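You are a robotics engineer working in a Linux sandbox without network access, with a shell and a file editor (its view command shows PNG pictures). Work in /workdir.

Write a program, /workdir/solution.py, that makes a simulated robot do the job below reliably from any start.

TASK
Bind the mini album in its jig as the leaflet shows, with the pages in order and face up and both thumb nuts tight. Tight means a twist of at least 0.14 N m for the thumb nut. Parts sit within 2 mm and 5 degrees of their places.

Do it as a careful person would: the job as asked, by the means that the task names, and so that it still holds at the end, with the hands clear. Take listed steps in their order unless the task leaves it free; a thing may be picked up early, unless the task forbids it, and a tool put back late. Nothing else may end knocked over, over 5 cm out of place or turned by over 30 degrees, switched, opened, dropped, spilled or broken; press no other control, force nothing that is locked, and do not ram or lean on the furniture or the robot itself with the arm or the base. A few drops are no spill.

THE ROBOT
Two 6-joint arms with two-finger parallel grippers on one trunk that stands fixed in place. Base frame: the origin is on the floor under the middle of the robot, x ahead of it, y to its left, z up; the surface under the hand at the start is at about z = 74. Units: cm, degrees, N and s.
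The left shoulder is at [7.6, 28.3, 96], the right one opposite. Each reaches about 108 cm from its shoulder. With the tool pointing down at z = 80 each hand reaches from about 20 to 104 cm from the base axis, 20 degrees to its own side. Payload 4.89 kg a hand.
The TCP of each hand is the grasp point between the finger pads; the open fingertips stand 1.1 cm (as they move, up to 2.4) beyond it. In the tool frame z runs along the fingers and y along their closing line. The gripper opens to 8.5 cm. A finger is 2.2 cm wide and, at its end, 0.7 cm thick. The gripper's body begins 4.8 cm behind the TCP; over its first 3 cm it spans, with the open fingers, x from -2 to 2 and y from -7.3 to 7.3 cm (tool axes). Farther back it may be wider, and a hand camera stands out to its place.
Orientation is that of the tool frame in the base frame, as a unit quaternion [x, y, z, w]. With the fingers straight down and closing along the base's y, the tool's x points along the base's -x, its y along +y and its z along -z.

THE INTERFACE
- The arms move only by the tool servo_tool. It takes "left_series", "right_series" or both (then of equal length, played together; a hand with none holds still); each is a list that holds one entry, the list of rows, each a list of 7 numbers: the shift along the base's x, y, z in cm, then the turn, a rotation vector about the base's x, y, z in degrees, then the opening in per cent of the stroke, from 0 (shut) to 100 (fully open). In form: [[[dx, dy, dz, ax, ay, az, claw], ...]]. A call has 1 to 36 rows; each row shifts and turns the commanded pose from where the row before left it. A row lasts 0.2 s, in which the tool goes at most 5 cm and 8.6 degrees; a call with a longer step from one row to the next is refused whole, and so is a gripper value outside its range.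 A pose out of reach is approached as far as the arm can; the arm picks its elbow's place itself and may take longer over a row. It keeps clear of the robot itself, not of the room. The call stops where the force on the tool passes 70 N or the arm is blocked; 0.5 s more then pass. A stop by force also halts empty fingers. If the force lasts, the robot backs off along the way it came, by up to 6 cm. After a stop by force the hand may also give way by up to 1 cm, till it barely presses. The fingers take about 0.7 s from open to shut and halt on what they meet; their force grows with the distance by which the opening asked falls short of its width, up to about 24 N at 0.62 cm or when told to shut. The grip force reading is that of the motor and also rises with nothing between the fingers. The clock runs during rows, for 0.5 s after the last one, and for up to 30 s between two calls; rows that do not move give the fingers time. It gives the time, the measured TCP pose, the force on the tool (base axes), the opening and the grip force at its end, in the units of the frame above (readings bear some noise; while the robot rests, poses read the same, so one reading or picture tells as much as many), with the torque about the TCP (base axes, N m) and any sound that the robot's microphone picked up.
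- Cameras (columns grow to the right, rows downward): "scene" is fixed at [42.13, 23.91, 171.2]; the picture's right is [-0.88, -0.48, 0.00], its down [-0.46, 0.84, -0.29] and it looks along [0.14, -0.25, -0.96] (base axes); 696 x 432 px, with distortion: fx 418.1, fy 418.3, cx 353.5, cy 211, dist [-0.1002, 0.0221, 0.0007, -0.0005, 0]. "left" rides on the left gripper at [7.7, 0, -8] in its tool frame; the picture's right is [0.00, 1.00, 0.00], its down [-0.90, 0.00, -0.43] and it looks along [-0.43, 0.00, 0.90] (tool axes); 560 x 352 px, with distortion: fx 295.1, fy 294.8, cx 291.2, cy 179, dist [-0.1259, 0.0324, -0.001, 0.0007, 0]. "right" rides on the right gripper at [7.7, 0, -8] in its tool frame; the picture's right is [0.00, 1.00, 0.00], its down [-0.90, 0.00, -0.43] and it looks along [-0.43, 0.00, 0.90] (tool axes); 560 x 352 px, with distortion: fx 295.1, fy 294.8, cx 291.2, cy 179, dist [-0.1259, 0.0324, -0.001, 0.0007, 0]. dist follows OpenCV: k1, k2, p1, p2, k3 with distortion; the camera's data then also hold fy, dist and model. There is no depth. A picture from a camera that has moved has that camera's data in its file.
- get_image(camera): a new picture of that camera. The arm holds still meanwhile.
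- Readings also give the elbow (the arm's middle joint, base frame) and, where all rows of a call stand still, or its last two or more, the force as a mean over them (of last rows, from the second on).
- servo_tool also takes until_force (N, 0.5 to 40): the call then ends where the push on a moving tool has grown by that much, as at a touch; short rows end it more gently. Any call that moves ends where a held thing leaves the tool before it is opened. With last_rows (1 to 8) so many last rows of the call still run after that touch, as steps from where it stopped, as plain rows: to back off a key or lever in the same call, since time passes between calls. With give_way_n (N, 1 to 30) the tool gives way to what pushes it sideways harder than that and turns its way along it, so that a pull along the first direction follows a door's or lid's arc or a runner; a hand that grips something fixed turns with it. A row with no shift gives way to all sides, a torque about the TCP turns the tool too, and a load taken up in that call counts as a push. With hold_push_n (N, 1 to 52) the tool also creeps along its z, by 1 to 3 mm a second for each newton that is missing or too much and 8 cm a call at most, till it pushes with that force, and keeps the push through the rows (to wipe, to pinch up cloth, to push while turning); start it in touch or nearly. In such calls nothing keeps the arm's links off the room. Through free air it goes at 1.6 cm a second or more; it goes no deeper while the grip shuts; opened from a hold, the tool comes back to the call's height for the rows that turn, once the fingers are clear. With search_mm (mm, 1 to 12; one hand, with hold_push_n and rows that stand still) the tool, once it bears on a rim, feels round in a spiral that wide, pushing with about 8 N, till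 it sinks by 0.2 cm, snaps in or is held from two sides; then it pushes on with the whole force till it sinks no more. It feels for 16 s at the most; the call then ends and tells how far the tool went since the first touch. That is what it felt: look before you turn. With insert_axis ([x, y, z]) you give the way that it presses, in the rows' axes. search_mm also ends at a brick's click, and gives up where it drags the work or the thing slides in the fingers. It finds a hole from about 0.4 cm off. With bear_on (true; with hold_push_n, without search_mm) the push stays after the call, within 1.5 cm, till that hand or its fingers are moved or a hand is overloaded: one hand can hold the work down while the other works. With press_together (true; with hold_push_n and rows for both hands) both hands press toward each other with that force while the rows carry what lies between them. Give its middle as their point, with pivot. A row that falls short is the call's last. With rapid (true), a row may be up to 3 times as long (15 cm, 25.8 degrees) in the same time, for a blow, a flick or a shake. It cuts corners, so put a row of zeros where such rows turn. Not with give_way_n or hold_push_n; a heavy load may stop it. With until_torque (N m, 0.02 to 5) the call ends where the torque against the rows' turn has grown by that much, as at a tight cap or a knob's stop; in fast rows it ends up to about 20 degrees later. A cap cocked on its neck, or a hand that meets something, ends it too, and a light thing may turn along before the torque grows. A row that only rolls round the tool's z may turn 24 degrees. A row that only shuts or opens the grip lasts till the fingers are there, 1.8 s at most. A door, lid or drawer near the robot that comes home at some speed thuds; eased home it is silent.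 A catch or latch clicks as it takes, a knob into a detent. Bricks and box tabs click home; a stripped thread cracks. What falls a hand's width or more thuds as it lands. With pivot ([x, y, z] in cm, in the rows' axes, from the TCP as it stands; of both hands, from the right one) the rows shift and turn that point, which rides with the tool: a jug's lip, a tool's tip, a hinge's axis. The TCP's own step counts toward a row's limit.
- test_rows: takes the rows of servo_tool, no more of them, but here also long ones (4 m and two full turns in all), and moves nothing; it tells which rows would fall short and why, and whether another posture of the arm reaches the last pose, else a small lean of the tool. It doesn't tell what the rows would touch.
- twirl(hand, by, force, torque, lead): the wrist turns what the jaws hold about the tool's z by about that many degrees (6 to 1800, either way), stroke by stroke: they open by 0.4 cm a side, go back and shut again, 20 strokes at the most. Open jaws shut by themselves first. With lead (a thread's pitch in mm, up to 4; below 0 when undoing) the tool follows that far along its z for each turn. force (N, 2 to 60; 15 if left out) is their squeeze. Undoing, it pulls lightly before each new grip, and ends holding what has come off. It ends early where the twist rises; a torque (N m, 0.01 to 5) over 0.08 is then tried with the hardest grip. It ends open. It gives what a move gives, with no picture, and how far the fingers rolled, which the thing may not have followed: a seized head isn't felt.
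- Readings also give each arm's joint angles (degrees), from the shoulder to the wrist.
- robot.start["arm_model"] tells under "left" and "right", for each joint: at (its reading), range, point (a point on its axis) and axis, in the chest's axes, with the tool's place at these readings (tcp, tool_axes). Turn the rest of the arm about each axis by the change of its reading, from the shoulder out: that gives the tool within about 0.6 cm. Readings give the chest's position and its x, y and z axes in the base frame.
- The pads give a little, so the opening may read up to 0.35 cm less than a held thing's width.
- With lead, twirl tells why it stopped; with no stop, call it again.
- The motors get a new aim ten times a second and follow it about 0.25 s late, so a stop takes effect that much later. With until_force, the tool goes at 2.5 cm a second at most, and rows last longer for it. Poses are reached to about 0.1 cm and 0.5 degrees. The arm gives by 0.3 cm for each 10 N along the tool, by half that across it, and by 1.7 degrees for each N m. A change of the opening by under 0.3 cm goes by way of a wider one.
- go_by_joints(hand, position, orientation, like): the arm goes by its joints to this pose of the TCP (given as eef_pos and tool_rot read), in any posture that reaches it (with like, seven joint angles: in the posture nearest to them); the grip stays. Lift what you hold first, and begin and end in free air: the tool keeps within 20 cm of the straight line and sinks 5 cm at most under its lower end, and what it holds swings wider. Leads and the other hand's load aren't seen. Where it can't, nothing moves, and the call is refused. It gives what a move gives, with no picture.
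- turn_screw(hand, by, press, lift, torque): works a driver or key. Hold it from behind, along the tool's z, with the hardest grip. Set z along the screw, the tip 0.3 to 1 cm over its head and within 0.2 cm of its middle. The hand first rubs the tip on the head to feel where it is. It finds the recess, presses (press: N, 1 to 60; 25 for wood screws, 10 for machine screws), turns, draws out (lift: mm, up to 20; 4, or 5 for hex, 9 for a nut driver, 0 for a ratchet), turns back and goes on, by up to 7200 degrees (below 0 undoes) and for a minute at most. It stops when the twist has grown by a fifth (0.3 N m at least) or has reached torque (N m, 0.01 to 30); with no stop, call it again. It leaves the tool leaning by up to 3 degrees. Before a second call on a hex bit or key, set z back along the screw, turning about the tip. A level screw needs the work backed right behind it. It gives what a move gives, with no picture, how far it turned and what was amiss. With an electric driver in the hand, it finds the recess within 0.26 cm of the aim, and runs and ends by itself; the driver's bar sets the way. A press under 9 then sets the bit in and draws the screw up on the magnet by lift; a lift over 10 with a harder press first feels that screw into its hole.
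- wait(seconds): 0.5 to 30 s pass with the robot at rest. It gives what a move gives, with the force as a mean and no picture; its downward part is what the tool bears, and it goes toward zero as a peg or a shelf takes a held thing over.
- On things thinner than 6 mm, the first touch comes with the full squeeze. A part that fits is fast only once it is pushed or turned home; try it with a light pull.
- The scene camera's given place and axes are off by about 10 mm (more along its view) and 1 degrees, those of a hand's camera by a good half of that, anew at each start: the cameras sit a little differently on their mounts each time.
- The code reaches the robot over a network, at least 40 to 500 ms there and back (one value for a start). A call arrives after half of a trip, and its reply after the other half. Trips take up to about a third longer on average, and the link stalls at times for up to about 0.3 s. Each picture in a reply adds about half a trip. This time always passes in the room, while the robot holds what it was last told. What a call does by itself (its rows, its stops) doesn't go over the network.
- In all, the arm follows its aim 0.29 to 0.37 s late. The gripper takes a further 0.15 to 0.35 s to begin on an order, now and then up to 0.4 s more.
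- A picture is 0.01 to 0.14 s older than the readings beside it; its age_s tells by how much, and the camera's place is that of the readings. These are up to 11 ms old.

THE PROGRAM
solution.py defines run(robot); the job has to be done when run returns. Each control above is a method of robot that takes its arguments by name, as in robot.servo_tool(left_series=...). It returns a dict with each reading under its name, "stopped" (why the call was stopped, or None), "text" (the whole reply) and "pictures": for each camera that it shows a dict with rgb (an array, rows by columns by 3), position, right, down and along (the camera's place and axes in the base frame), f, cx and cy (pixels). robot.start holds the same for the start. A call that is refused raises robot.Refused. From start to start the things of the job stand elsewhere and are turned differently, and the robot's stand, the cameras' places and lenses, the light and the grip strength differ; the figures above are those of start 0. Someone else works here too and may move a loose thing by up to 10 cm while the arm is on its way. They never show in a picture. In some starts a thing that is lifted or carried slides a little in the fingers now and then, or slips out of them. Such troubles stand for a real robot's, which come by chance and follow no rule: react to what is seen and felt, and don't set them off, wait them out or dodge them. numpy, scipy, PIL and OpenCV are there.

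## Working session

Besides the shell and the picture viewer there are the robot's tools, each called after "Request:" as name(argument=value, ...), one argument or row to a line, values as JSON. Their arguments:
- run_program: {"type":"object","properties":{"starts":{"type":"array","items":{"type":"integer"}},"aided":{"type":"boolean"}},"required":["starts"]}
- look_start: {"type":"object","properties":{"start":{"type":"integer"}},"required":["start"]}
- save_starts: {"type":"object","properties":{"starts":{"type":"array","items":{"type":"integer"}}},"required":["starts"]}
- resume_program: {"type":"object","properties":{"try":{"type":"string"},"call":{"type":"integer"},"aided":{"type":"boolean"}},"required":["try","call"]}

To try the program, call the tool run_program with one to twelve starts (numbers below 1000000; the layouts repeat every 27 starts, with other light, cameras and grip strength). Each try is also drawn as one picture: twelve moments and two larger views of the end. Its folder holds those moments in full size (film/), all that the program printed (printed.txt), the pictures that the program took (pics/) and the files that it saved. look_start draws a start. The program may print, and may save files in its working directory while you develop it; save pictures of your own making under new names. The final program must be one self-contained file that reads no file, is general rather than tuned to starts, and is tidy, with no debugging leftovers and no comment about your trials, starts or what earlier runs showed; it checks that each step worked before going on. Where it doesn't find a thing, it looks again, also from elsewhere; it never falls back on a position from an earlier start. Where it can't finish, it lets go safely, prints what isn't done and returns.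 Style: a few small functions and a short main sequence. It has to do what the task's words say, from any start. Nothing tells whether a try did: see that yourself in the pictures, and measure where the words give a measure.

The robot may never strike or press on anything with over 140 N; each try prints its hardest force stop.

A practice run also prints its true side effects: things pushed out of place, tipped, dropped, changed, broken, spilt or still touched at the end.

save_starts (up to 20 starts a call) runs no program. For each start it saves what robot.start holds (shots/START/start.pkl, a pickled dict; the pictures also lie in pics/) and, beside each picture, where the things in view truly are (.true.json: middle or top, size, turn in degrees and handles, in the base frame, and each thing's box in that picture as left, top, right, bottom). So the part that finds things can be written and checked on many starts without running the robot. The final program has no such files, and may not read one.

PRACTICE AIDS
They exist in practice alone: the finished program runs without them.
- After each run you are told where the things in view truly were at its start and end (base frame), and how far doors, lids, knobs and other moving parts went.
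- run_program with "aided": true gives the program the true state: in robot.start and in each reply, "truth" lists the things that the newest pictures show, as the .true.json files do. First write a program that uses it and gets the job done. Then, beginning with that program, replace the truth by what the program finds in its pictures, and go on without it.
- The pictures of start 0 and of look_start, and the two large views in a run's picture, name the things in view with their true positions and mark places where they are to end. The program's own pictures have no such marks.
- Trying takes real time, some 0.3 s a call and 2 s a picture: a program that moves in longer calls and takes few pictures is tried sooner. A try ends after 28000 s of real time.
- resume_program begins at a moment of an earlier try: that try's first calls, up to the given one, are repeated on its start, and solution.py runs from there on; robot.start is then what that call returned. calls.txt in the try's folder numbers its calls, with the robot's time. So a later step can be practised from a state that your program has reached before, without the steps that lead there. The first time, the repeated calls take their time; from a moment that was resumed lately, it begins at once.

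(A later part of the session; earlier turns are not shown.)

```bash
cd /workdir && wc -l src/*.py && cat src/d_job.py
```

```text
  125 src/a_geom.py
  390 src/b_vision.py
  151 src/c_hand.py
  834 src/d_job.py
   29 src/e_main.py
 1529 total


# ---------------------------------------------------------------- finding things

TRAVEL_Z = 83.0     # TCP height at which empty fingers pass over the posts
SPARE_REACH = 1.2
ATTEMPTS = 14


def note(*words):
    pass


class Bench:
    """What is known of the work: the jig, the stack in it and where loose parts were last seen."""

    def __init__(self, robot):
        self.robot = robot
        self.hands = [Hand(robot, "right"), Hand(robot, "left")]
        self.jig = None
        self.board = {}     # the back board's pose as each hand's camera measures it
        self.stack = []
        self.nuts_on = []
        self.seen = {kind: [] for kind in (*LEAFLET_ORDER, NUT)}
        self.overviews = []
        self.busy = None

    def use(self, hand):
        """Clears the other hand out of the way."""
        if self.busy is not hand:
            park(self.hands[self.hands[0] is hand])
        self.busy = hand

    def top(self, hand):
        """The top face of the stack."""
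        return raised(self.board[hand], sum(part.thickness for part in self.stack))

    def seat(self, hand, kind):
        """Where the next part is to lie."""
        return self.top(hand) @ pose((0, BOARD.hole_y - kind.hole_y, kind.thickness))

    def table(self, hand):
        return self.board[hand][2, 3] - BOARD.thickness - REST_HEIGHT

    def ground(self, hand, points):
        """The height of the table, the jig or the stack under each point."""
        boxes, top = list(JIG_BOXES), -BOARD.thickness
        for part in (BOARD, *self.stack):
            top, middle = top + part.thickness, BOARD.hole_y - part.hole_y
            boxes.append((0, part.length / 2, middle - part.width / 2, middle + part.width / 2, top))
            if part.picture:
                boxes.append((0, *part.picture, top + part.picture_height))
        x, y, _ = np.moveaxis(apply(inverse(self.board[hand]), points), -1, 0)
        return np.max([np.where((inner <= abs(x)) & (abs(x) < outer) & (near < y) & (y < far),
                                self.board[hand][2, 3] + top, self.table(hand))
                       for inner, outer, near, far, top in boxes], 0)

    def post_top(self, hand):
        return self.board[hand][2, 3] + POST_HEIGHT

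    def on_tip(self, hand, post):
        """The pose of a nut that just touches the tip of a post (0 or 1)."""
        return self.board[hand] @ pose(holes(BOARD)[post] + (0, 0, POST_HEIGHT + NUT.thickness))

    def on_cover(self, hand, post):
        return self.top(hand) @ pose(holes(BOARD)[post] + (0, 0, NUT.thickness))

    def is_loose(self, kind, part):
        """Whether a sighting lies on the mat's part of the table and is not something already bound."""
        ahead, aside = part[:2, 3] - self.jig[:2, 3]
        bound = kind is NUT and any(apart(part, done) < 3.0 for done in self.nuts_on)
        return -22 < ahead < 22.5 and abs(aside) < 42 and not bound


def travel(hand, goal, opening=None):
    """Moves the empty hand to a pose, rising over the work on the way."""
    way, hand.aim = [goal], hand.tool
    if apart(hand.aim, goal) > 1.0 or abs(yaw_of(goal @ inverse(hand.aim))) > 10:
        ends = [raised(end, TRAVEL_Z - end[2, 3]) for end in (hand.aim, goal) if end[2, 3] < TRAVEL_Z - 0.5]
        way = [hand.leaned(end, end[:3, 3], 0.3) for end in ends] + way
    if not hand.move(*way, opening=opening, step=4.5, still=1):
        raise Trouble(f"the {hand.side} arm was stopped on its way: {hand.stopped}")


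def park(hand):
    travel(hand, level((52, 36 * hand.sign, 97), 0) @ FINGERS_DOWN)


def view(hand, target, yaw, height, tilt=0.0):
    """A tool pose from which the hand's camera sees a point."""
    tool = level(np.add(target, (0, 0, height)), yaw) @ FINGERS_DOWN
    return hand.leaned(turned(tool, tilt * tool[:3, 1], target), target)


def scene_shot(bench):
    shot = Shot(bench.robot.get_image(camera="scene")["pictures"]["scene"])
    shot.balance_on_mat(*(((75, 0), 25) if bench.jig is None else (bench.jig[:2, 3], 15)))
    return shot


def find_jig(bench):
    """Looks with the scene camera, then with the arms drawn aside, then with each hand from above."""
    def shots():
        yield scene_shot(bench)
        for hand in bench.hands:
            park(hand)
        yield scene_shot(bench)
        for hand in bench.hands:
            bench.use(hand)
            travel(hand, view(hand, (72, 10 * hand.sign, TABLE_Z), 0, 28), STROKE)
            shot = hand.look()
            shot.balance_on_mat((75, 0), 25)
            yield shot

    for shot in shots():
        found = match(shot, BOARD, level((75, 0, TABLE_Z + REST_HEIGHT + BOARD.thickness), 0), 35, least=0.55)
        if found:
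            return found[0][1]
    raise Trouble("the jig with the back board was not found")


def measure_jig(bench, hand):
    """Views the back board from several sides; that gives its pose and the true place of the hand's camera."""
    bench.use(hand)
    own = -90 * hand.sign
    for extra in (0, 2):
        shots, boards = [], []
        for aside, yaw, height, tilt in ((12, 0, 15, 8), (-5, 0, 10, 0), (0, -0.7 * own, 8, 0), (0, 0, 8, 24),
                                         (5, 0, 7, 0), (0, own / 2, 8, -12), (0, own, 10, 22), (0, own, 7, 0)):
            centre = bench.jig[:3, 3]
            travel(hand, view(hand, centre + (0, aside * hand.sign, 0), yaw, height + extra, tilt), STROKE)
            shot = hand.look()
            if not shots:
                shot.balance_on_mat(centre, 15)
                hand.gain = shot.gain
            found = match(shot, BOARD, level(centre, 0), 6, least=0.5)
            if found:
                shots.append(shot)
                boards.append(found[0][1])
        if len(shots) < 7:
            continue
        first = holes_first(shots[-1], BOARD, refine(shots[-1], BOARD, boards[-1], (2, 2, 1, 2, 2, 5))[0])
        boards = [board if board[:3, 0] @ first[:3, 0] > 0 else board @ level((0, 0, 0), 180) for board in boards]
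        hand.mount, board, error = calibrate(shots, boards)
        note("mount", hand.side, V(inverse(CAMERA_MOUNT) @ hand.mount), P(board), round(error, 2))
        if error < 0.6:
            bench.jig = bench.board[hand] = board
            return
    raise Trouble(f"the {hand.side} camera could not measure the jig")


def sightings(bench, shot, kind, least=0.45):
    plane = level((*bench.jig[:2, 3], TABLE_Z + 1.4), 0)
    return [part for _, part in match(shot, kind, plane, 42, least=least) if bench.is_loose(kind, part)]


def overview(bench, hand, ahead, aside, height):
    bench.use(hand)
    travel(hand, view(hand, bench.jig[:3, 3] + (ahead, aside * hand.sign, 0), 0, height), STROKE)
    return hand.look()


def search_shots(bench):
    """New pictures of the mat, from one place after another."""
    first = bench.busy or bench.hands[0]
    for place in ((-10, 14, 24), (5, 14, 20), (8, 2, 14), (8, 26, 14), (-12, 26, 14), (-14, 2, 14)):
        for hand in sorted(bench.hands, key=lambda hand: hand is not first):
            yield overview(bench, hand, *place)


def guesses(bench, kind):
    """Places to look for a part: where it was last seen, then what new pictures show."""
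    while bench.seen[kind]:
        yield bench.seen[kind].pop(0)
    for shot in search_shots(bench):
        yield from sightings(bench, shot, kind)
    for shot in search_shots(bench):
        yield from sightings(bench, shot, EDGEWISE, 0.6) if kind is SPACER else sightings(bench, shot, kind, 0.3)


def survey(bench):
    """Measures the jig with both hands and notes where the loose parts lie."""
    bench.jig = find_jig(bench)
    for hand in bench.hands[::-1]:
        measure_jig(bench, hand)
        for place in ((5, 17, 20), (-11, 14, 24)):
            bench.overviews.append(overview(bench, hand, *place))
            for kind, known in bench.seen.items():
                if len(known) < (LEAFLET_ORDER + (NUT, NUT)).count(kind) or kind in (SPACER, NUT):
                    known += [part for part in sightings(bench, bench.overviews[-1], kind)
                              if part[1, 3] * hand.sign > -8 and all(apart(part, other) > 3 for other in known)]
    bench.seen[SPACER].sort(key=lambda part: -part[0, 3])
    for kind, known in bench.seen.items():
        note(kind.name, *map(P, known))


def reach_over(hand, part):
    """By how much the arm could still stretch with its fingers pointing down just above a part."""
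    return hand.spare_reach(level(part[:3, 3] + (0, 0, 3.5), 0) @ FINGERS_DOWN)


def grip_yaw(bench, hand, part):
    """The tool's yaw that shuts the fingers across a part, with the camera on the hand's own side at the jig."""
    return yaw_of(part) + (180 if np.sin(np.radians(yaw_of(bench.jig))) * hand.sign > 0 else 0)


def upright_spacer(bench, part):
    """A spacer is the same from both ends: take it the way round that lies nearer to the jig's."""
    return part if part[:3, 0] @ bench.jig[:3, 0] > 0 else part @ level((0, 0, 0), 180)


def best_match(bench, shot, kind, target, heights=(0,)):
    """The sighting of a loose part that fits best and lies nearest to where it is expected."""
    expected, pull = level(target, 0), 0.1 if kind in (SPACER, NUT) else 0.02
    found = [(score - pull * apart(part, expected) - 0.04 * abs(height), part) for height in heights
             for score, part in match(shot, kind, raised(expected, height), 11, least=0.35) if bench.is_loose(kind, part)]
    return max(found, key=lambda fit: fit[0])[1] if found else None


def locate_flat(bench, hand, kind, guess):
    """Measures a loose page, spacer or cover from close by. Gives None if it is not there."""
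    table = bench.table(hand)
    for _ in range(3):
        guess = upright_spacer(bench, guess) if kind is SPACER else guess
        target = (*guess[:2, 3], table + REST_HEIGHT + kind.thickness)
        travel(hand, view(hand, target, grip_yaw(bench, hand, guess), 7), min(STROKE, kind.width + 3.0))
        shot = hand.look()
        part = best_match(bench, shot, kind, target, (0,) if kind is SPACER else (-1.2, 0, 1.0, 2.0, 3.0))
        if part is None:
            return None
        part, agree = measure(shot, kind, part, (0.8, 0.8, 1.4, 20, 10, 6))
        part = holes_first(shot, kind, part) if kind is PINK else upright_spacer(bench, part) if kind is SPACER else part
        if apart(part, guess) < 3.0 and part[:3, 0] @ guess[:3, 0] > 0.9:
            break
        guess = part
    for top in (table + kind.thickness, target[2]):
        if abs(part[2, 3] - top) < 0.3 and tilt_of(part) < 3:
            part, agree = refine(shot, kind, level((*part[:2, 3], top), yaw_of(part)), (1, 1, 0.01, 0.01, 0.01, 5), (4, 2.5))
    fit = fitness(shot, kind, [part])[0]
    note("look", kind.name, P(part), round(agree, 2), round(float(fit), 2))
    above_table = apply(part, outline(kind)[0])[:, 2].min() > table - 0.2
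    return part if agree > (0.7 if kind is SPACER else 0.5) and fit > 0.55 and above_table else None


def locate_fallen_spacer(bench, hand, guess):
    """Measures a spacer that may lie at any height and roll, from above and both sides. Gives None if it is not there."""
    guess = upright_spacer(bench, level((*guess[:2, 3], bench.table(hand) + REST_HEIGHT), yaw_of(guess)))
    shots = []
    for aside in (0, -8, 8):
        travel(hand, view(hand, apply(guess, (0, aside, 0)), grip_yaw(bench, hand, guess), 8), STROKE)
        shots.append(hand.look())
    part = fallen_spacer(shots, guess)
    if part is None or part[2, 3] < bench.table(hand) - 0.3:
        return None
    sunk = np.percentile(bench.ground(hand, apply(part, outline(SPACER)[0])), 70) + SPACER.thickness - part[2, 3]
    note("look spacer", P(raised(part, sunk) if tilt_of(part) < 1 and sunk > -0.4 else part), 1, 1)
    return upright_spacer(bench, raised(part, sunk) if tilt_of(part) < 1 and -0.4 < sunk < 0.5 else part)


def locate_lying_nut(hand, shots, middle):
    """Measures a nut that lies on its side, with one more look straight at one end."""
    face = lying_nut(shots, middle)
    if silhouette_fit(shots, face) > 0.6:
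        middle = apply(face, (0, 0, -NUT.thickness / 2))
        travel(hand, view(hand, middle, heading(-face[:2, 2]), 5, -15), STROKE)
        shots = shots + [hand.look()]
        face = lying_nut(shots, middle)
    note("lying", P(face), round(heading(face[:2, 2])), round(silhouette_fit(shots, face), 2))
    return closed_end(shots[-1], face) if silhouette_fit(shots, face) > 0.6 else None


def locate_nut(bench, hand, guess):
    """Measures a loose nut from two sides, which also gives its height. Gives None if it is not there."""
    shots, tops = [], []
    for aside in (7, 0):
        target = (*guess[:2, 3], bench.table(hand) + NUT.thickness)
        travel(hand, view(hand, np.add(target, (0, aside * hand.sign, 0)), 0, 8), STROKE)
        shots.append(hand.look())
        guess = best_match(bench, shots[-1], NUT, target)
        if guess is None:
            return None
        tops.append(refine(shots[-1], NUT, guess, (1, 1, 1, 0.01, 0.01, 0.01), (8, 4, 2.5))[0][:3, 3])
    nut, agree = refine(shots[-1], NUT, pose(triangulate(shots, tops)), (1, 1, 0.02, 0.01, 0.01, 0.01), (4, 2.5))
    fit = silhouette_fit(shots, nut)
    note("look", NUT.name, P(nut), round(agree, 2), round(float(fit), 2))
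    height = nut[2, 3] - target[2]
    if any(apart(nut, bench.on_tip(hand, post)) < 1.0 for post in (0, 1)):
        return None
    if agree < (0.5 if fit > 0.85 else 0.7) or height < -0.4:
        return locate_lying_nut(hand, shots, nut[:3, 3])
    return closed_end(shots[-1], raised(nut, -height) if height < 0.3 else nut)


def find(bench, kind, preferred=()):
    """A loose part, as measured by the nearer hand or by a preferred one that reaches it."""
    for guess in guesses(bench, kind):
        able = [hand for hand in preferred if reach_over(hand, guess) > SPARE_REACH]
        hand = max(able or bench.hands, key=lambda hand: reach_over(hand, guess))
        bench.use(hand)
        part = locate_nut(bench, hand, guess) if kind is NUT else locate_flat(bench, hand, kind, guess)
        if kind is SPACER and (part is None or tilt_of(part) > 0.5 or apart(part, bench.jig) < 14):
            part = locate_fallen_spacer(bench, hand, guess if part is None else part)
        if part is not None:
            return hand, part
    raise Trouble(f"no loose {kind.name} was found")


def clutter(shots, frame, half_length, half_width):
    """The share of a rectangle on the table that the pictures do not show to be bare mat."""
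    x, y = np.meshgrid(np.arange(-half_length, half_length + 0.1, 0.5), np.arange(-half_width, half_width + 0.1, 0.5))
    points = apply(frame, np.stack([x, y, 0 * x], -1))
    shown, taken = False, False
    for shot in shots:
        pixels = shot.project(points)
        shown |= shot.sees(pixels)
        taken |= shot.sees(pixels) & (shot.sample(shot.hsv[..., 0], pixels) < 170)
< truncated lines 324-526 >
...), kind)
    others = [part for part in bench.seen[kind] if all(apart(part, other) > 3 for other in found)]
    bench.seen[kind] = sorted(found, key=lambda part: apart(part, place)) + others


# ---------------------------------------------------------------- pages, spacers and cover

def thread(bench, hand, kind, held):
    """Carries the held part over the posts, lowers it along them and lets go just above its seat."""
    seat = bench.seat(hand, kind)
    entry = raised(seat, bench.post_top(hand) + kind.thickness - seat[2, 3])
    hover = entry @ inverse(held)
    carry(hand, kind, raised(hover, 0.7 + max(0.0, bench.post_top(hand) - lowest_fingertip(hover, kind.width))))
    width = hand.width
    held = in_hand(hand, kind, held)
    start = hand.leaned(raised(entry, 0.3) @ inverse(held), apply(entry, (0, kind.hole_y, 0.3)), 0.6)
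    seated = raised(start, seat[2, 3] - entry[2, 3] - 0.3)
    obstacle = seat[2, 3] - kind.thickness + (bench.stack[-1].picture_height if bench.stack else 0)
    gap = max(0.1, obstacle + 0.15 - lowest_fingertip(seated, kind.width + 0.5))
    note("gap", round(gap, 2), round(tilt_of(start), 1), round(hand.spare_reach(start), 1))
    if tilt_of(start) > 28 or tilt_of(start @ held) > 6 or gap > entry[2, 3] - seat[2, 3] - 0.35:
        raise Trouble(f"the {kind.name} cannot be threaded in this grip")
    hand.move(start, step=1.0, still=1)
    hand.home_in(start)
    if hand.width < width - 0.06:
        raise Trouble(f"the {kind.name} has twisted in the fingers")
    if not hand.work_down(raised(seated, gap)) and hand.tool[2, 3] > start[2, 3] - 0.75:
        raise Trouble(f"the holes of the {kind.name} miss the posts")
    let_go(hand)


def on_posts(bench, hand, kind, part):
    """Whether both holes of a part are at the posts."""
    posts = apply(bench.board[hand], holes(BOARD))
    return np.linalg.norm((apply(part, holes(kind)) - posts)[:, :2], axis=1).max() < 0.5


def press_down(hand, place):
    """Pushes down on a place with the shut fingertips and works it round. Tells whether they got down to its height."""
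    tool = level(place[:3, 3], yaw_of(place) + 90) @ FINGERS_DOWN @ pose((0, 0, -fingertip(0)))
    tool = hand.leaned(raised(tool, 4.0), place[:3, 3] + (0, 0, 4.0))
    travel(hand, tool, 0.0)
    home = hand.work_down(raised(tool, place[2, 3] + 0.1 - lowest_fingertip(tool, 0)))
    if home and not hand.move(raised(hand.aim, -0.5), step=0.25, until_force=3):
        state("x wiggle", hand)
        hand.circle(raised(hand.aim, -0.15), 0.2)
        state("x wiggled", hand)
    hand.move(tool, step=1.5)
    return home


def posts_show(bench, hand, shot):
    """Whether the picture has the tips of the posts where they belong."""
    tips = holes(BOARD)[:, None] + [(x, 0, POST_HEIGHT - z) for x, z in product((-0.15, 0, 0.15), (0.1, 0.3, 0.5))]
    return shot.sample(shot.mask("brass"), shot.project(apply(bench.board[hand], tips))).mean() > 0.2


def look_at_stack(bench, hand, kind):
    """The pose of the part if it is on both posts, or else None."""
    seat = bench.seat(hand, kind)
    travel(hand, view(hand, seat[:3, 3], 0, 7, -15), STROKE)
    shot = hand.look()
    heights = np.arange(-1.5, 3.0, 0.1)
    fits = fitness(shot, kind, [raised(seat, height) for height in heights])
    height = heights[fits > fits.max() - 0.02].mean()
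    note("scan", round(height, 2), round(float(fits.max()), 2))
    if fits.max() > 0.75 and seat[2, 3] + height < bench.post_top(hand) - 0.7 and not posts_show(bench, hand, shot):
        raise Trouble("the back board has left its place in the jig")
    part, agree = refine(shot, kind, seat, (0.05, 0.05, 0.5, 5, 5, 1), (8, 4, 2.5))
    if fits.max() > 0.75 and -0.45 < height < 0.25:
        note("x fine", kind.name, apply(part, holes(kind))[:, 2] - seat[2, 3], round(agree, 2))
        return part if kind in (PINK, COVER) and agree > 0.65 else seat
    if agree < 0.65:
        part, agree = measure(shot, kind, raised(seat, 0.8), (0.3, 0.3, 1.0, 15, 6, 2))
    fit = fitness(shot, kind, [part])[0]
    note("stack", V(inverse(seat) @ part), round(agree, 2), round(float(fit), 2))
    return part if agree > 0.45 and fit > 0.55 and on_posts(bench, hand, kind, part) else None


def settle(bench, hand, kind):
    """Tells whether the part now lies flat on the stack, after pressing it down where it hangs on the posts."""
    spine = bench.seat(hand, kind) @ pose((0, kind.hole_y, 0))
    presses = 0
    for _ in range(7):
        part = look_at_stack(bench, hand, kind)
        if part is None:
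            break
        first, second = apply(part, holes(kind))[:, 2] - spine[2, 3]
        if max(first, second) < (0.12 if kind is COVER else 0.25) or presses == (3 if kind is COVER else 1):
            return True
        if abs(second - first) > 0.7:  # jammed askew, so the higher end goes first
            press_down(hand, spine @ pose((np.sign(second - first) * (HOLE_X + 1.4), 0, max(0.0, min(first, second)))))
        else:
            presses += press_down(hand, spine)
    return False


def bring(bench, hand, kind, part, repeats):
    """Threads a part onto the posts and tells so, or else only moves it to where it is better to grip."""
    shape = kind
    if kind is SPACER and abs(part[2, 1]) > 0.8:
        shape, part = EDGEWISE, part @ pose(rotvec=(-90 * np.sign(part[2, 1]), 0, 0)) @ pose((0, 0, SPACER.width / 2))
    tool = plan_grip(bench, hand, shape, part) if repeats % 3 < 2 else None
    if tool is None:
        bench.seen[kind].insert(0, sweep(bench, hand, shape, part, ways_out(bench, hand, shape, part)[repeats % 2]))
        return False
    held = pick(hand, shape, part, tool)
    if hand.width < EDGEWISE.width:
        lay_down(bench, hand, kind, [hand], level((0, 0, 0), grip_yaw(bench, hand, bench.jig)) @ FINGERS_DOWN)
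        return False
    thread(bench, hand, kind, held)
    return True


def add_to_stack(bench, kind):
    """Gets a part onto the posts, from wherever it lies or falls."""
    tried = []
    for _ in range(ATTEMPTS):
        hand, part = find(bench, kind)
        repeats = sum(apart(part, earlier) < 0.7 for earlier in tried)
        tried.append(part)
        try:
            if (repeats or not on_posts(bench, hand, kind, part)) and not bring(bench, hand, kind, part, repeats):
                continue
        except Trouble as trouble:
            note("TROUBLE", trouble)
            if recover(bench, hand, kind, [hand]):
                continue
        if settle(bench, hand, kind):
            bench.stack.append(kind)
            return
        look_round(bench, hand, kind)
    raise Trouble(f"the {kind.name} did not get onto the posts")


# ---------------------------------------------------------------- thumb nuts

NUT_GRIP = 1.0      # depth of the fingertips below the nut's top
NUT_TORQUE = 0.19   # N m; what is asked of the wrist
NUT_TIGHT = 0.15    # N m; what will do where the pads slip first
HALF_STROKE = 143   # degrees
NUT_OPEN, NUT_LIGHT = NUT.width + 0.9, NUT.width - 0.35


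def nut_tool(nut, yaw=0.0):
    return level(nut[:3, 3] + (0, 0, fingertip(NUT.width) - NUT_GRIP), yaw) @ FINGERS_DOWN


def nut_grip(hand, nut):
    """The tool's pose for a loose nut; for one that is far off it leans away from the shoulder."""
    tips = nut[:3, 3] - (0, 0, NUT_GRIP)
    tool = hand.leaned(nut_tool(nut, heading(hand.outward(nut))), tips, SPARE_REACH)
    return raised(tool, 0.6 * (tips[2] - lowest_fingertip(tool, NUT.width)))


def turn_over(bench, hand, nut, takers):
    """Gives a fallen nut a quarter turn: from its head onto its side, or from its side onto its foot."""
    middle, lying = apply(nut, (0, 0, -NUT.thickness / 2)), tilt_of(nut) > 45
    tool = level(middle, heading(-nut[:2, 2] if lying else hand.outward(nut))) @ FINGERS_DOWN
    tool = hand.leaned(tool @ pose(rotvec=(0, -25, 0)) @ pose((0, 0, 0.4 - fingertip(NUT.width))), middle, SPARE_REACH)
    ground = middle[2] - (NUT.width if lying else NUT.thickness) / 2
    pick(hand, NUT, nut, raised(tool, max(0.0, ground + 0.2 - lowest_fingertip(tool, NUT.width))))
    lay_down(bench, hand, NUT, takers, level(middle, 90 * hand.sign) @ FINGERS_DOWN @ pose(rotvec=(0, 55, 0)))


def touch_down(hand, tool):
    """Lines the hand up just above a pose, lowers it until it bears and gives the height reached."""
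    above = raised(tool, 0.4)
    hand.move(raised(hand.aim, above[2, 3] - hand.aim[2, 3]), step=0.25, until_force=3)
    hand.move(above)
    hand.home_in(above)
    hand.move(raised(tool, -0.9), step=0.25, until_force=3)
    state("touch %.2f" % (hand.tool[2, 3] - tool[2, 3]), hand)
    if hand.is_empty():
        raise Trouble("the thumb nut has left the fingers")
    return hand.tool[2, 3]


def set_on_post(bench, hand, post, held):
    """Feels for the place where the held nut sinks onto a post, and starts its thread under a light push.

    The pads keep the nut midway between them, but it may have slid along them."""
    tool = nut_tool(bench.on_tip(hand, post)) @ pose((-held[0, 3], 0, 0))
    carry(hand, NUT, raised(tool, 1.1))
    places = [shifted(tool, (x, y, 0)) for x, y in ((0, 0), (0.2, 0), (-0.2, 0), (0, 0.15), (0, -0.15), (0.4, 0), (-0.4, 0))]
    heights = []
    for place in places:
        heights.append(touch_down(hand, place))
        if heights[-1] < tool[2, 3] - 0.25:
            break
    else:
        touch_down(hand, places[np.argmin(heights)])
    hand.roll(hand.middle_yaw - HALF_STROKE, NUT_LIGHT, hold_push_n=2, until_torque=0.1)
    state("sunk %.2f" % (hand.tool[2, 3] - tool[2, 3]), hand)
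    let_go(hand)


def run_down(hand):
    """Spins the nut down its thread in long strokes with a light grip, until it begins to bear."""
    for stroke in range(9):
        free = hand.roll(hand.middle_yaw - HALF_STROKE, NUT_LIGHT, until_torque=0.1)
        state("stroke %d yaw %.0f T %s t %.0f" % (stroke, hand.lean_and_yaw(hand.tool)[3], hand.reply[hand.side + "_wrist_torque"], hand.reply["t"]), hand)
        if not free:
            return
        hand.roll(hand.middle_yaw + HALF_STROKE, NUT_OPEN)


def tighten(hand):
    """Twists the nut by small steps with the hardest grip, lets go and tells whether it took the torque."""
    hand.roll(0, NUT_OPEN)
    hand.grip(0)
    most = 0.0
    for yaw in range(-12, -121, -12):
        free = hand.roll(yaw, 0, step=4.1, until_torque=max(0.03, NUT_TORQUE - hand.twist))
        most = max(most, hand.twist if free else NUT_TORQUE)
        state("twist %d %.2f %d g %s" % (yaw, hand.twist, free, hand.reply[hand.side + "_grasp_force"]), hand)
        if most > NUT_TORQUE - 0.02:
            break
    let_go(hand)
    return most >= NUT_TIGHT


def nudge(hand, edge):
    """Pushes an edge back to its place, with the side of the shut fingers. The edge's x axis points outward."""
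    yaw = (yaw_of(edge) + 90) % 180 - 90
    end = hand.leaned(level(edge[:3, 3] + 0.4 * edge[:3, 0], yaw) @ FINGERS_DOWN @ pose((0, 0, -fingertip(0))), edge[:3, 3])
    start = shifted(end, 2.2 * edge[:3, 0])
    travel(hand, raised(start, 3.5), 0.0)
    if hand.move(start, step=0.5, until_force=3):
        hand.move(end, step=0.1, until_force=2.5)
        state("x nudge", hand)
    hand.move(start, raised(start, 3.5), step=1.0)


def look_at_album(bench, hand, post):
    """A picture of a post, taken once the album lies flat in its jig and rides on none of the corner blocks."""
    cover = bench.top(hand)
    edges = [level((0, 0, 0), yaw) @ pose((size / 2, 0, -1.2)) for yaw, size in
             ((0, COVER.length), (90, COVER.width), (180, COVER.length), (270, COVER.width))]
    for _ in range(4):
        travel(hand, view(hand, bench.on_cover(hand, post)[:3, 3], 0, 4), NUT.width + 3)
        shot = hand.look()
        seen = refine(shot, COVER, cover, (0.3, 0.3, 0.3, 5, 3, 2))[0]
        note("album", V(inverse(cover) @ seen))
        if seen[2, 3] < cover[2, 3] + 0.2 or tilt_of(seen) < 2:
            return shot
        nudge(hand, cover @ max(edges, key=lambda edge: (seen @ edge)[2, 3]))
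    raise Trouble("the album does not lie flat in its jig")


def nut_gap(bench, hand, post):
    """How far the nut on a post stands above the cover, or None if no nut is seen there."""
    seat, shot = bench.on_cover(hand, post), look_at_album(bench, hand, post)
    nut, agree = refine(shot, NUT, seat, (0.05, 0.05, 0.6, 0.01, 0.01, 0.01))
    fits = fitness(shot, NUT, [raised(seat, height) for height in (0, 0.5, 1.0)])
    note("nut", V(inverse(seat) @ nut), round(agree, 2), fitness(shot, NUT, [nut]), fits)
    return None if fits.max() < 0.45 else nut[2, 3] - seat[2, 3] if agree > 0.45 else 0.5 * fits.argmax()


def reach_round(bench, hand, post):
    """Brings the open fingers down round the nut on a post."""
    bench.use(hand)
    tool = nut_tool(bench.on_cover(hand, post))
    travel(hand, raised(tool, 2.0), NUT_OPEN)
    hand.home_in(raised(tool, 2.0), 0.1)
    if not hand.move(tool, step=0.5, until_force=4):
        raise Trouble("the fingers do not pass round the thumb nut")
    hand.home_in(tool, 0.08)


def start_nut(bench, post):
    """Brings a loose nut onto a post. Gives the hand that did it."""
    spare = {hand: hand.spare_reach(nut_tool(bench.on_tip(hand, post))) for hand in bench.hands}
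    turners = [hand for hand in bench.hands if spare[hand] >= min(SPARE_REACH, max(spare.values()))]
    for _ in range(ATTEMPTS):
        hand, nut = find(bench, NUT, turners)
        try:
            if nut[2, 2] < 0.7:
                turn_over(bench, hand, nut, turners)
                continue
            held = pick(hand, NUT, nut, nut_grip(hand, nut))
            if hand not in turners or tilt_of(hand.aim) > 0.5:
                lay_down(bench, hand, NUT, turners, hand.aim)
                continue
            set_on_post(bench, hand, post, held)
        except Trouble as trouble:
            note("TROUBLE", trouble)
            if recover(bench, hand, NUT, turners):
                continue
        if hand in turners and nut_gap(bench, hand, post) is not None:
            return hand
        look_round(bench, hand, NUT)
    raise Trouble("no thumb nut got onto the post")


def fasten(bench, post):
    """Screws a nut onto a post until it is tight and seen to bear on the cover. Gives the hand that did it."""
    gap = None
    for _ in range(3):
        if gap is None:
            hand = start_nut(bench, post)
        reach_round(bench, hand, post)
        run_down(hand)
        tight = tighten(hand)
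        gap = nut_gap(bench, hand, post)
        if tight and gap is not None and gap < 0.2:
            bench.nuts_on.append(bench.on_cover(hand, post))
            return hand
    raise Trouble("a thumb nut does not get tight")


def retighten(bench, hand, post):
    """The second nut may take load off the first, so that one is tried again."""
    reach_round(bench, hand, post)
    if not tighten(hand):
        raise Trouble("the first thumb nut does not get tight")
```

```bash
cd /workdir && cat src/c_hand.py src/e_main.py; cat exp12.py; cat build.sh
```

```text
# ---------------------------------------------------------------- the arms

STROKE = 8.5
PAN_AXIS, SHOULDER_Z = (6.0, 42.0), 96.0
ARM_LENGTH, WRIST_ASIDE, WRIST_OUT, TOOL_LENGTH = 81.7, 13.3, 10.0, 24.2


class Trouble(Exception):
    """A step did not work."""


class Hand:
    """One arm with its gripper and camera. `tool` is the measured pose and `aim` the commanded one."""

    def __init__(self, robot, side):
        self.robot, self.side = robot, side
        self.sign = 1 if side == "left" else -1
        self.read(robot.start)
        self.aim, self.opening = self.tool, self.width
        self.mount, self.gain = CAMERA_MOUNT, 1.0
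        given = Shot.given_pose(robot.start["pictures"][side]) @ inverse(CAMERA_MOUNT)
        self.picture_offset = self.tool[:3, 3] - given[:3, 3]

    @property
    def middle_yaw(self):
        return -15 * self.sign

    def read(self, reply):
        rotation = Rotation.from_quat(reply[self.side + "_tool_rot"])
        self.tool = pose(reply[self.side + "_eef_pos"], rotation.as_rotvec(degrees=True))
        self.width = reply[self.side + "_width"]
        self.force = np.array(reply.get(self.side + "_mean force", reply[self.side + "_force"]))
        self.twist = reply[self.side + "_wrist_torque"][2]
        self.stopped = reply["stopped"]
        self.reply = {k: v for k, v in reply.items() if k != "pictures"}

    def look(self):
        picture = self.robot.get_image(camera=self.side)["pictures"][self.side]
        tool = shifted(Shot.given_pose(picture) @ inverse(CAMERA_MOUNT), self.picture_offset)
        shot = Shot(picture, tool @ self.mount, self.gain)
        shot.tool = tool
        shot.hide_fingers(self.width)
        return shot

    def spare_reach(self, tool):
        """By how much the arm could still stretch at this pose."""
        wrist = tool[:3, 3] - TOOL_LENGTH * tool[:3, 2] - (PAN_AXIS[0], self.sign * PAN_AXIS[1], SHOULDER_Z)
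        pan = np.arctan2(wrist[1], wrist[0]) + self.sign * np.arcsin(min(1.0, WRIST_ASIDE / np.hypot(*wrist[:2])))
        aside = np.array([-np.sin(pan), np.cos(pan), 0])
        outward = np.cross(tool[:3, 2], aside)
        end = wrist - aside * (wrist @ aside) - WRIST_OUT * outward / np.linalg.norm(outward)
        return ARM_LENGTH - np.linalg.norm(end)

    def outward(self, place):
        """The level direction from the shoulder to a place."""
        way = place[:2, 3] - (PAN_AXIS[0], self.sign * PAN_AXIS[1])
        return way / np.linalg.norm(way)

    def leaned(self, tool, point, spare=1.0):
        """The pose, leaned about a point away from the shoulder by as little as brings it within reach."""
        x, y = self.outward(tool)
        for angle in range(46):
            trial = turned(tool, (angle * y, -angle * x, 0), point)
            if self.spare_reach(trial) > spare:
                break
        return trial

    def lean_and_yaw(self, tool):
        """An orientation as a lean and a yaw that lies within the range of the wrist."""
        axis = np.cross((0, 0, -1), tool[:3, 2])
        lean = axis / max(np.linalg.norm(axis), 1e-9) * tilt_of(tool)
        yaw = yaw_of(pose(rotvec=-lean) @ tool @ FINGERS_DOWN)
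        return np.r_[lean, (yaw - self.middle_yaw + 180) % 360 - 180 + self.middle_yaw]

    def rows(self, start, goal, step):
        first, last = self.lean_and_yaw(start), self.lean_and_yaw(goal)
        shift = goal[:3, 3] - start[:3, 3]
        count = int(max(np.linalg.norm(shift) / step, np.linalg.norm(last - first) / 7.5)) + 1
        turns = [pose(rotvec=way[:3]) @ level((0, 0, 0), way[3]) for way in np.linspace(first, last, count + 1)]
        claw = float(np.clip(100 * self.opening / STROKE, 0, 100))
        return [[*(shift / count).tolist(), *rotvec_of(b @ inverse(a)).tolist(), claw] for a, b in zip(turns, turns[1:])]

    def send(self, rows, **guard):
        self.read(self.robot.servo_tool(**{self.side + "_series": [rows]}, **guard))

    def move(self, *goals, opening=None, step=4.0, still=0, **guard):
        """Goes through the poses, then rests for `still` rows. Tells whether nothing stopped it."""
        self.opening = self.opening if opening is None else opening
        way = [self.aim, *goals] + [goals[-1] if goals else self.aim] * still
        rows = [row for start, goal in zip(way, way[1:]) for row in self.rows(start, goal, step)]
        for first in range(0, len(rows), 36):
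            self.send(rows[first:first + 36], **guard)
            if self.stopped:
                break
        self.aim = self.tool if self.stopped or "hold_push_n" in guard else way[-1]
        miss = inverse(self.aim) @ self.tool
        if np.linalg.norm(miss[:3, 3]) > 1.2 or np.linalg.norm(rotvec_of(miss)) > 3:
            note("SHORT", P(self.aim), P(self.tool))
            self.aim, self.stopped = self.tool, "it fell short"
        return not self.stopped

    def grip(self, opening):
        return self.move(opening=opening, still=2)

    def circle(self, centre, radius):
        angles = np.linspace(0, 2 * np.pi, 9)
        self.move(*(shifted(centre, (radius * np.cos(angle), radius * np.sin(angle), 0)) for angle in angles), centre)

    def work_down(self, goal):
        """Lowers the hand to a pose. Where it catches, it circles under a light push until it slips on.

        It gives up when what it holds twists or leaves the fingers."""
        width = self.width
        for radius in (0.15, 0.25, 0.15, 0.35, 0.25):
            self.move(goal, step=0.25, until_force=4)
            left = self.tool[2, 3] - goal[2, 3]
            state("work_down %.2f" % left, self)
            if not self.stopped or left < 0.2:
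                return True
            if self.width < width - 0.15:
                break
            self.circle(raised(goal, left - 0.2), radius)
        return False

    def roll(self, yaw, opening, step=23.9, **guard):
        """Sets the grip, then turns the tool about its own axis to a yaw. Tells whether nothing stopped it."""
        self.opening = opening
        angle = self.lean_and_yaw(self.aim)[3] - yaw
        count = int(abs(angle) / step) + 1
        claw = 100 * opening / STROKE
        self.send([[0, 0, 0, 0, 0, 0, claw]] + [[0, 0, 0, *(self.aim[:3, 2] * angle / count).tolist(), claw]] * count, **guard)
        self.aim = self.tool if self.stopped or "hold_push_n" in guard else self.aim @ pose(rotvec=(0, 0, angle))
        return not self.stopped

    def is_empty(self):
        """Whether the fingers, told to squeeze, have met nothing."""
        return self.width < self.opening + (0.25 if self.opening else 0.15)

    def home_in(self, goal, tolerance=0.05):
        """Goes on toward a pose until the readings agree with it; the joints stick by about a millimetre."""
        for _ in range(5):
            error = goal[:3, 3] - self.tool[:3, 3]
            twist = rotvec_of(goal @ inverse(self.tool))
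            if np.linalg.norm(error * (1, 1, 0.5)) < tolerance and np.linalg.norm(twist) < 0.4:
                break
            self.aim = shifted(turned(self.tool, 0.25 * twist, self.tool[:3, 3]), 0.25 * error)
            if not self.move(goal, still=1):
                break
        return np.linalg.norm(goal[:3, 3] - self.tool[:3, 3]) < 0.3


# ---------------------------------------------------------------- the job

def clear_away(bench):
    """Lowers anything still held until it bears on something, lets go and draws both hands back."""
    for hand in bench.hands:
        try:
            if not hand.is_empty():
                hand.move(raised(hand.aim, TABLE_Z - lowest_fingertip(hand.aim, hand.width)), step=0.5, until_force=3)
                let_go(hand)
            park(hand)
        except (Trouble, bench.robot.Refused) as trouble:
            print(f"The {hand.side} hand could not be drawn back: {trouble}")


def run(robot):
    bench = Bench(robot)
    try:
        survey(bench)
        for kind in LEAFLET_ORDER:
            add_to_stack(bench, kind)
        hands = [fasten(bench, post) for post in (0, 1)]
        retighten(bench, hands[0], 0)
        print("The album is bound and both thumb nuts are tight.")
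    except (Trouble, robot.Refused) as trouble:
        missing = [kind.name for kind in (*LEAFLET_ORDER, NUT, NUT)][len(bench.stack) + len(bench.nuts_on):]
        print(f"Stopped because {trouble}. Not done: {', '.join(missing) or 'the last tightening'}.")
    clear_away(bench)
def main(robot):
    bench = restore(robot, '037_start45', 196)
    for h in bench.hands:
        h.read(robot.start); h.aim, h.opening = h.tool, h.width
    bench.busy = hand = bench.hands[0]
    r = settle(bench, hand, COVER)
    print(r, '\n'.join(n[:110] for n in NOTES))
    for e in LOG: print([(t['foot_top_z'], t['tilt']) for t in e['truth'] if t['name'] in ('album cover', 'album back board')])
#!/bin/bash
# usage: build.sh expfile [run call]
cd /workdir
if [ -n "$2" ]; then R="RESUME = ('$2', $3)"; else R="RESUME = None"; fi
(cat src/*.py dev.py; echo "$R"; cat $1) > solution.py
python3 -c "exec(open('solution.py').read())" && date
```

```bash
cd /workdir && sed -n 322,530p src/d_job.py
```

```text
    Gives the place and the tool's pose just above it."""
    tips = pose(apply(attitude, (0, 0, fingertip(hand.width))))
    low = raised(attitude, TABLE_Z + 2.0 - lowest_fingertip(attitude, hand.width))
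    room = np.array([kind.length, kind.width]) / 2 + ((11, 3) if tilt_of(attitude) > 45 else 2)
    spots = [level((*(bench.jig[:2, 3] + (ahead, aside)), TABLE_Z), yaw_of(bench.jig))
             for ahead in range(-20, 17, 2) for aside in range(-30, 31, 2)]
    for spot in sorted(spots, key=lambda spot: apart(spot, tips)):
        tool = shifted(low, (*(spot - tips)[:2, 3], 0))
        if (min(hand.spare_reach(tool), max(reach_over(taker, spot) for taker in takers)) > SPARE_REACH + 1.5
                and clutter(bench.overviews, spot, *room) < 0.01):
            return spot, tool
    raise Trouble("there is no free place on the mat")


# ---------------------------------------------------------------- handling parts

DEPTH = 0.4     # of the fingertips below a flat part
SWEEP = 6.5     # how far a part is slid at a time


def grips(bench, hand, kind, part):
    """The tool's poses for a flat part from which its seat can be reached as well, the squarest and most central first.

    With each comes how far the shallower fingertip reaches past the part's top edge."""
    seat = raised(bench.seat(hand, kind), 4.5)
    straight = level((0, 0, 0), grip_yaw(bench, hand, part) - yaw_of(part)) @ FINGERS_DOWN
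    bank = np.degrees(np.arcsin(part[2, 1]))
    choices = sorted(product(range(-24, 25, 2), range(-20, 21, 2), range(-4, 5)),
                     key=lambda grip: np.hypot(grip[0] * max(1.0, kind.width / 2.5), grip[1]) + 3 * abs(grip[2]))
    for roll, pitch, along in choices:
        skew = kind.width / 2 * abs(np.sin(np.radians(roll)))
        depth = kind.thickness + max(DEPTH, skew + 0.1)
        tool = (level(apply(part, (along, 0, 0)), yaw_of(part)) @ pose(rotvec=(bank + roll, pitch, 0)) @ straight
                @ pose((0, 0, depth - fingertip(kind.width))))
        if skew < 0.75 and all(hand.spare_reach(end) > SPARE_REACH for end in (raised(tool, 2), seat @ inverse(part) @ tool)):
            yield tool, depth - skew + 0.8 * abs((inverse(tool) @ part)[2, 0])


def plan_grip(bench, hand, kind, part):
    """The best grip at which the fingers get at a flat part's edges where it lies, or None."""
    for play, enough in ((0.9, 0.19), (0.6, 0.19), (0.6, 0.08)):
        for tool, bite in grips(bench, hand, kind, part):
            under = bench.ground(hand, fingertips(tool, kind.width, play))
            blocked = max(0.0, np.max(under - fingertips(tool, kind.width)[:, 2]) / -tool[2, 2])
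            if bite - blocked > enough:
                note("lean", *np.round(rotvec_of(inverse(level((0, 0, 0), grip_yaw(bench, hand, part)) @ FINGERS_DOWN) @ tool)[:2]), round((inverse(tool) @ part)[0, 3]), round(bite - blocked, 2))
                return tool @ pose((0, 0, -max(0.0, blocked - 0.1)))
    return None


def pick(hand, kind, part, tool):
    """Comes down on a part along the fingers, grips it and lifts it clear; gives its pose in the tool's frame."""
    above = tool @ pose((0, 0, -kind.thickness - DEPTH - 1.0))
    travel(hand, above @ pose((0, 0, -2.5)), kind.width + 1.3)
    if hand.move(above, step=0.5, until_force=3):
        hand.home_in(above, 0.15)
    state("above %s" % (hand.tool[:3, 3] - above[:3, 3]), hand)
    if not hand.move(tool, step=0.5, until_force=3):
        state("touch", hand)
        narrow = kind.width + 0.6
        hand.move(raised(hand.aim, fingertip(narrow) - fingertip(hand.opening)), opening=narrow, still=1)
        hand.move(tool, step=0.3, until_force=3)
        state("touch again", hand)
    if hand.tool[2, 3] > tool[2, 3] + kind.thickness + DEPTH:
        raise Trouble(f"the fingers do not get down to the {kind.name}")
    hand.grip(max(0.0, kind.width - 0.8))
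    if kind is SPACER and hand.is_empty():  # it may have tipped onto its edge
        hand.grip(0)
    state("grip", hand)
    if hand.width > kind.width + 0.25:
        let_go(hand)
        raise Trouble(f"the fingers have caught more than the {kind.name}")
    held = inverse(hand.tool) @ part
    hand.move(raised(hand.aim, 1.5 if kind is NUT else 1.5 + 0.12 * tilt_of(part)), step=1.0)
    if hand.is_empty():
        raise Trouble(f"the grip on the {kind.name} failed")
    return held


def pusher(bench, hand, kind, part, axis):
    """The tool's pose for sliding a part along an axis of its own, and whether the shut fingertips get behind its edge."""
    half, flat = abs(axis) @ (kind.length / 2, kind.width / 2, 0), level((0, 0, 0), yaw_of(part))
    way, across = apply(flat, axis), apply(flat, np.cross((0, 0, 1), axis))
    gap = 1.2 + 0.5 * abs(axis[0])
    choices = [(gap, aside, play) for play in (0.8, 0.4) for aside in (0, 0.4, -0.4, 0.8, -0.8)]
    for behind, aside, play in choices + [(-min(half, 1.2), 0, 0)]:
        place = apply(part, -half * axis) - behind * way + aside * across
        tool = level(place, grip_yaw(bench, hand, part)) @ FINGERS_DOWN @ pose((0, 0, -fingertip(0)))
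        if bench.ground(hand, fingertips(tool, 0, play)).max() < place[2] - 0.1:
            break
    for offset in ((0, 0, 4.0), SWEEP * way + (0, 0, 4.0)):
        tool = shifted(hand.leaned(shifted(tool, offset), place + offset), np.negative(offset))
    return tool, behind > 0


def ways_out(bench, hand, kind, part):
    """The part's own axes, those first along which it can be pushed freely toward bare mat within reach."""
    x, y = np.mgrid[-1:1:25j, -1:1:13j]
    body = apply(part, np.stack([x * kind.length / 2, y * kind.width / 2, 0 * x - kind.thickness], -1))
    flat = level((*part[:2, 3], TABLE_Z), yaw_of(part))

    def drawback(axis):
        way = flat[:3, :3] @ axis
        hits = np.array([bench.ground(hand, body + step * way) > body[..., 2] + 0.2 for step in np.linspace(0, SWEEP, 11)])
        goal, by_edge = shifted(flat, SWEEP * way), pusher(bench, hand, kind, part, axis)[1]
        return (2 * np.mean(np.maximum.accumulate(np.any(hits & ~hits[0], (1, 2))))
                + clutter(bench.overviews, goal, kind.length / 2 + 1, kind.width / 2 + 1.5)
                + 0.2 * max(0.0, SPARE_REACH - reach_over(hand, goal)) + 0.15 * abs(axis[0])
                + (0 if by_edge else 1.2 / max(kind.width, 1.5)))

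    axes = np.array([(1, 0, 0), (-1, 0, 0), (0, 1, 0), (0, -1, 0)])
    note("x ways", np.round([drawback(axis) for axis in axes], 2))
    return sorted(axes, key=drawback)


def sweep(bench, hand, kind, part, axis):
    """Slides a part that cannot be gripped along one of its axes. Gives the place at which to look for it."""
    way = apply(level((0, 0, 0), yaw_of(part)), axis)
    tool, by_edge = pusher(bench, hand, kind, part, axis)
    travel(hand, raised(tool, 4.0), 0.0)
    hand.home_in(raised(tool, 4.0), 0.1)
    hand.move(raised(tool, TABLE_Z - 0.5 - lowest_fingertip(tool, 0)), step=0.5, until_force=2.5)
    state("x down %d" % (2 * by_edge - 1), hand)
    push = 2.5 if by_edge else 6
    hand.move(still=5, hold_push_n=push)
    end = shifted(hand.aim, SWEEP * way)
    if not hand.move(end, step=0.2, hold_push_n=push, until_force=6 + 1.5 * push):  # caught at a step
        state("x caught", hand)
        hand.move(raised(hand.aim, 0.35))
        hand.move(raised(end, hand.aim[2, 3] - end[2, 3]), step=0.5, until_force=5)
    state("x swept", hand)
    hand.move(raised(hand.aim, 3.5), step=1.5)
    return shifted(part, SWEEP / 2 * way)


def carry(hand, kind, goal):
    """Takes the held part to a pose above the posts, staying low until it comes near them."""
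    start = hand.aim
    share = max(0.0, 1 - (kind.length / 2 + HOLE_X + 2.5) / max(apart(start, goal), 0.1))
    climb = shifted(start, np.r_[share * (goal - start)[:2, 3], max(0.0, goal[2, 3] - start[2, 3])])
    hand.move(hand.leaned(climb, climb[:3, 3]), goal, step=3.0, still=1)
    state("carried", hand)
    if hand.stopped:
        raise Trouble(f"the {kind.name} did not reach the posts: {hand.stopped}")


def in_hand(hand, kind, held):
    """Measures where the held part sits in the tool's frame; the pads keep it midway between them."""
    if hand.is_empty():
        raise Trouble(f"the {kind.name} has left the fingers")
    squared = turned(held, (0, 0, -((yaw_of(held) + 90) % 180 - 90)), held[:3, 3])
    shot = hand.look()
    slack = (0.7, 0.2, 0.5, 1.5 * kind.width, 10, 1.5)
    part, agree = measure(shot, kind, shot.tool @ shifted(squared, (0, -held[1, 3], 0)), slack)
    note("held", V(inverse(shot.tool @ held) @ part), round(agree, 2), (inverse(shot.tool) @ part)[:3, 3], hand.width)
    if agree < 0.45:
        raise Trouble(f"the {kind.name} sits badly between the fingers")
    return inverse(shot.tool) @ part


def let_go(hand):
    hand.grip(min(STROKE, hand.width + 1.0))
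    hand.move(raised(hand.aim, 3.5), step=1.5)


def lay_down(bench, hand, kind, takers, attitude):
    """Sets what the hand holds down on the mat, within reach of one of the takers, and notes where it is."""
    spot, tool = free_spot(bench, hand, kind, takers, attitude)
    travel(hand, tool)
    hand.move(raised(tool, -3.0), step=0.5, until_force=2.5)
    state("laid", hand)
    if hand.width < EDGEWISE.width:  # a spacer on its edge, which one finger now tips over
        hand.grip(2.0)
        low = raised(hand.aim, bench.table(hand) + 0.8 - lowest_fingertip(hand.aim, 2.0))
        hand.move(low, low @ pose((0, 2.0, 0)), step=0.5, until_force=4)
    let_go(hand)
    bench.seen[kind].insert(0, spot)


def recover(bench, hand, kind, takers):
    """Frees the hand after a mishap. Tells whether it still had the part and has laid it down."""
    try:
        if not hand.is_empty():
            lay_down(bench, hand, kind, takers, hand.aim)
            return True
    except Trouble as trouble:
        note("TROUBLE", trouble)
        if not hand.is_empty():
            raise
    let_go(hand)
    return False


def look_round(bench, hand, kind):
    """Notes anew where parts of a kind lie, the nearest to the hand first."""
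    place = hand.aim
    found = sightings(bench, overview(bench, hand, -3, 10, 20), kind)
    others = [part for part in bench.seen[kind] if all(apart(part, other) > 3 for other in found)]
    bench.seen[kind] = sorted(found, key=lambda part: apart(part, place)) + others


# ---------------------------------------------------------------- pages, spacers and cover

def thread(bench, hand, kind, held):
    """Carries the held part over the posts, lowers it along them and lets go just above its seat."""
    seat = bench.seat(hand, kind)
    entry = raised(seat, bench.post_top(hand) + kind.thickness - seat[2, 3])
    hover = entry @ inverse(held)
```

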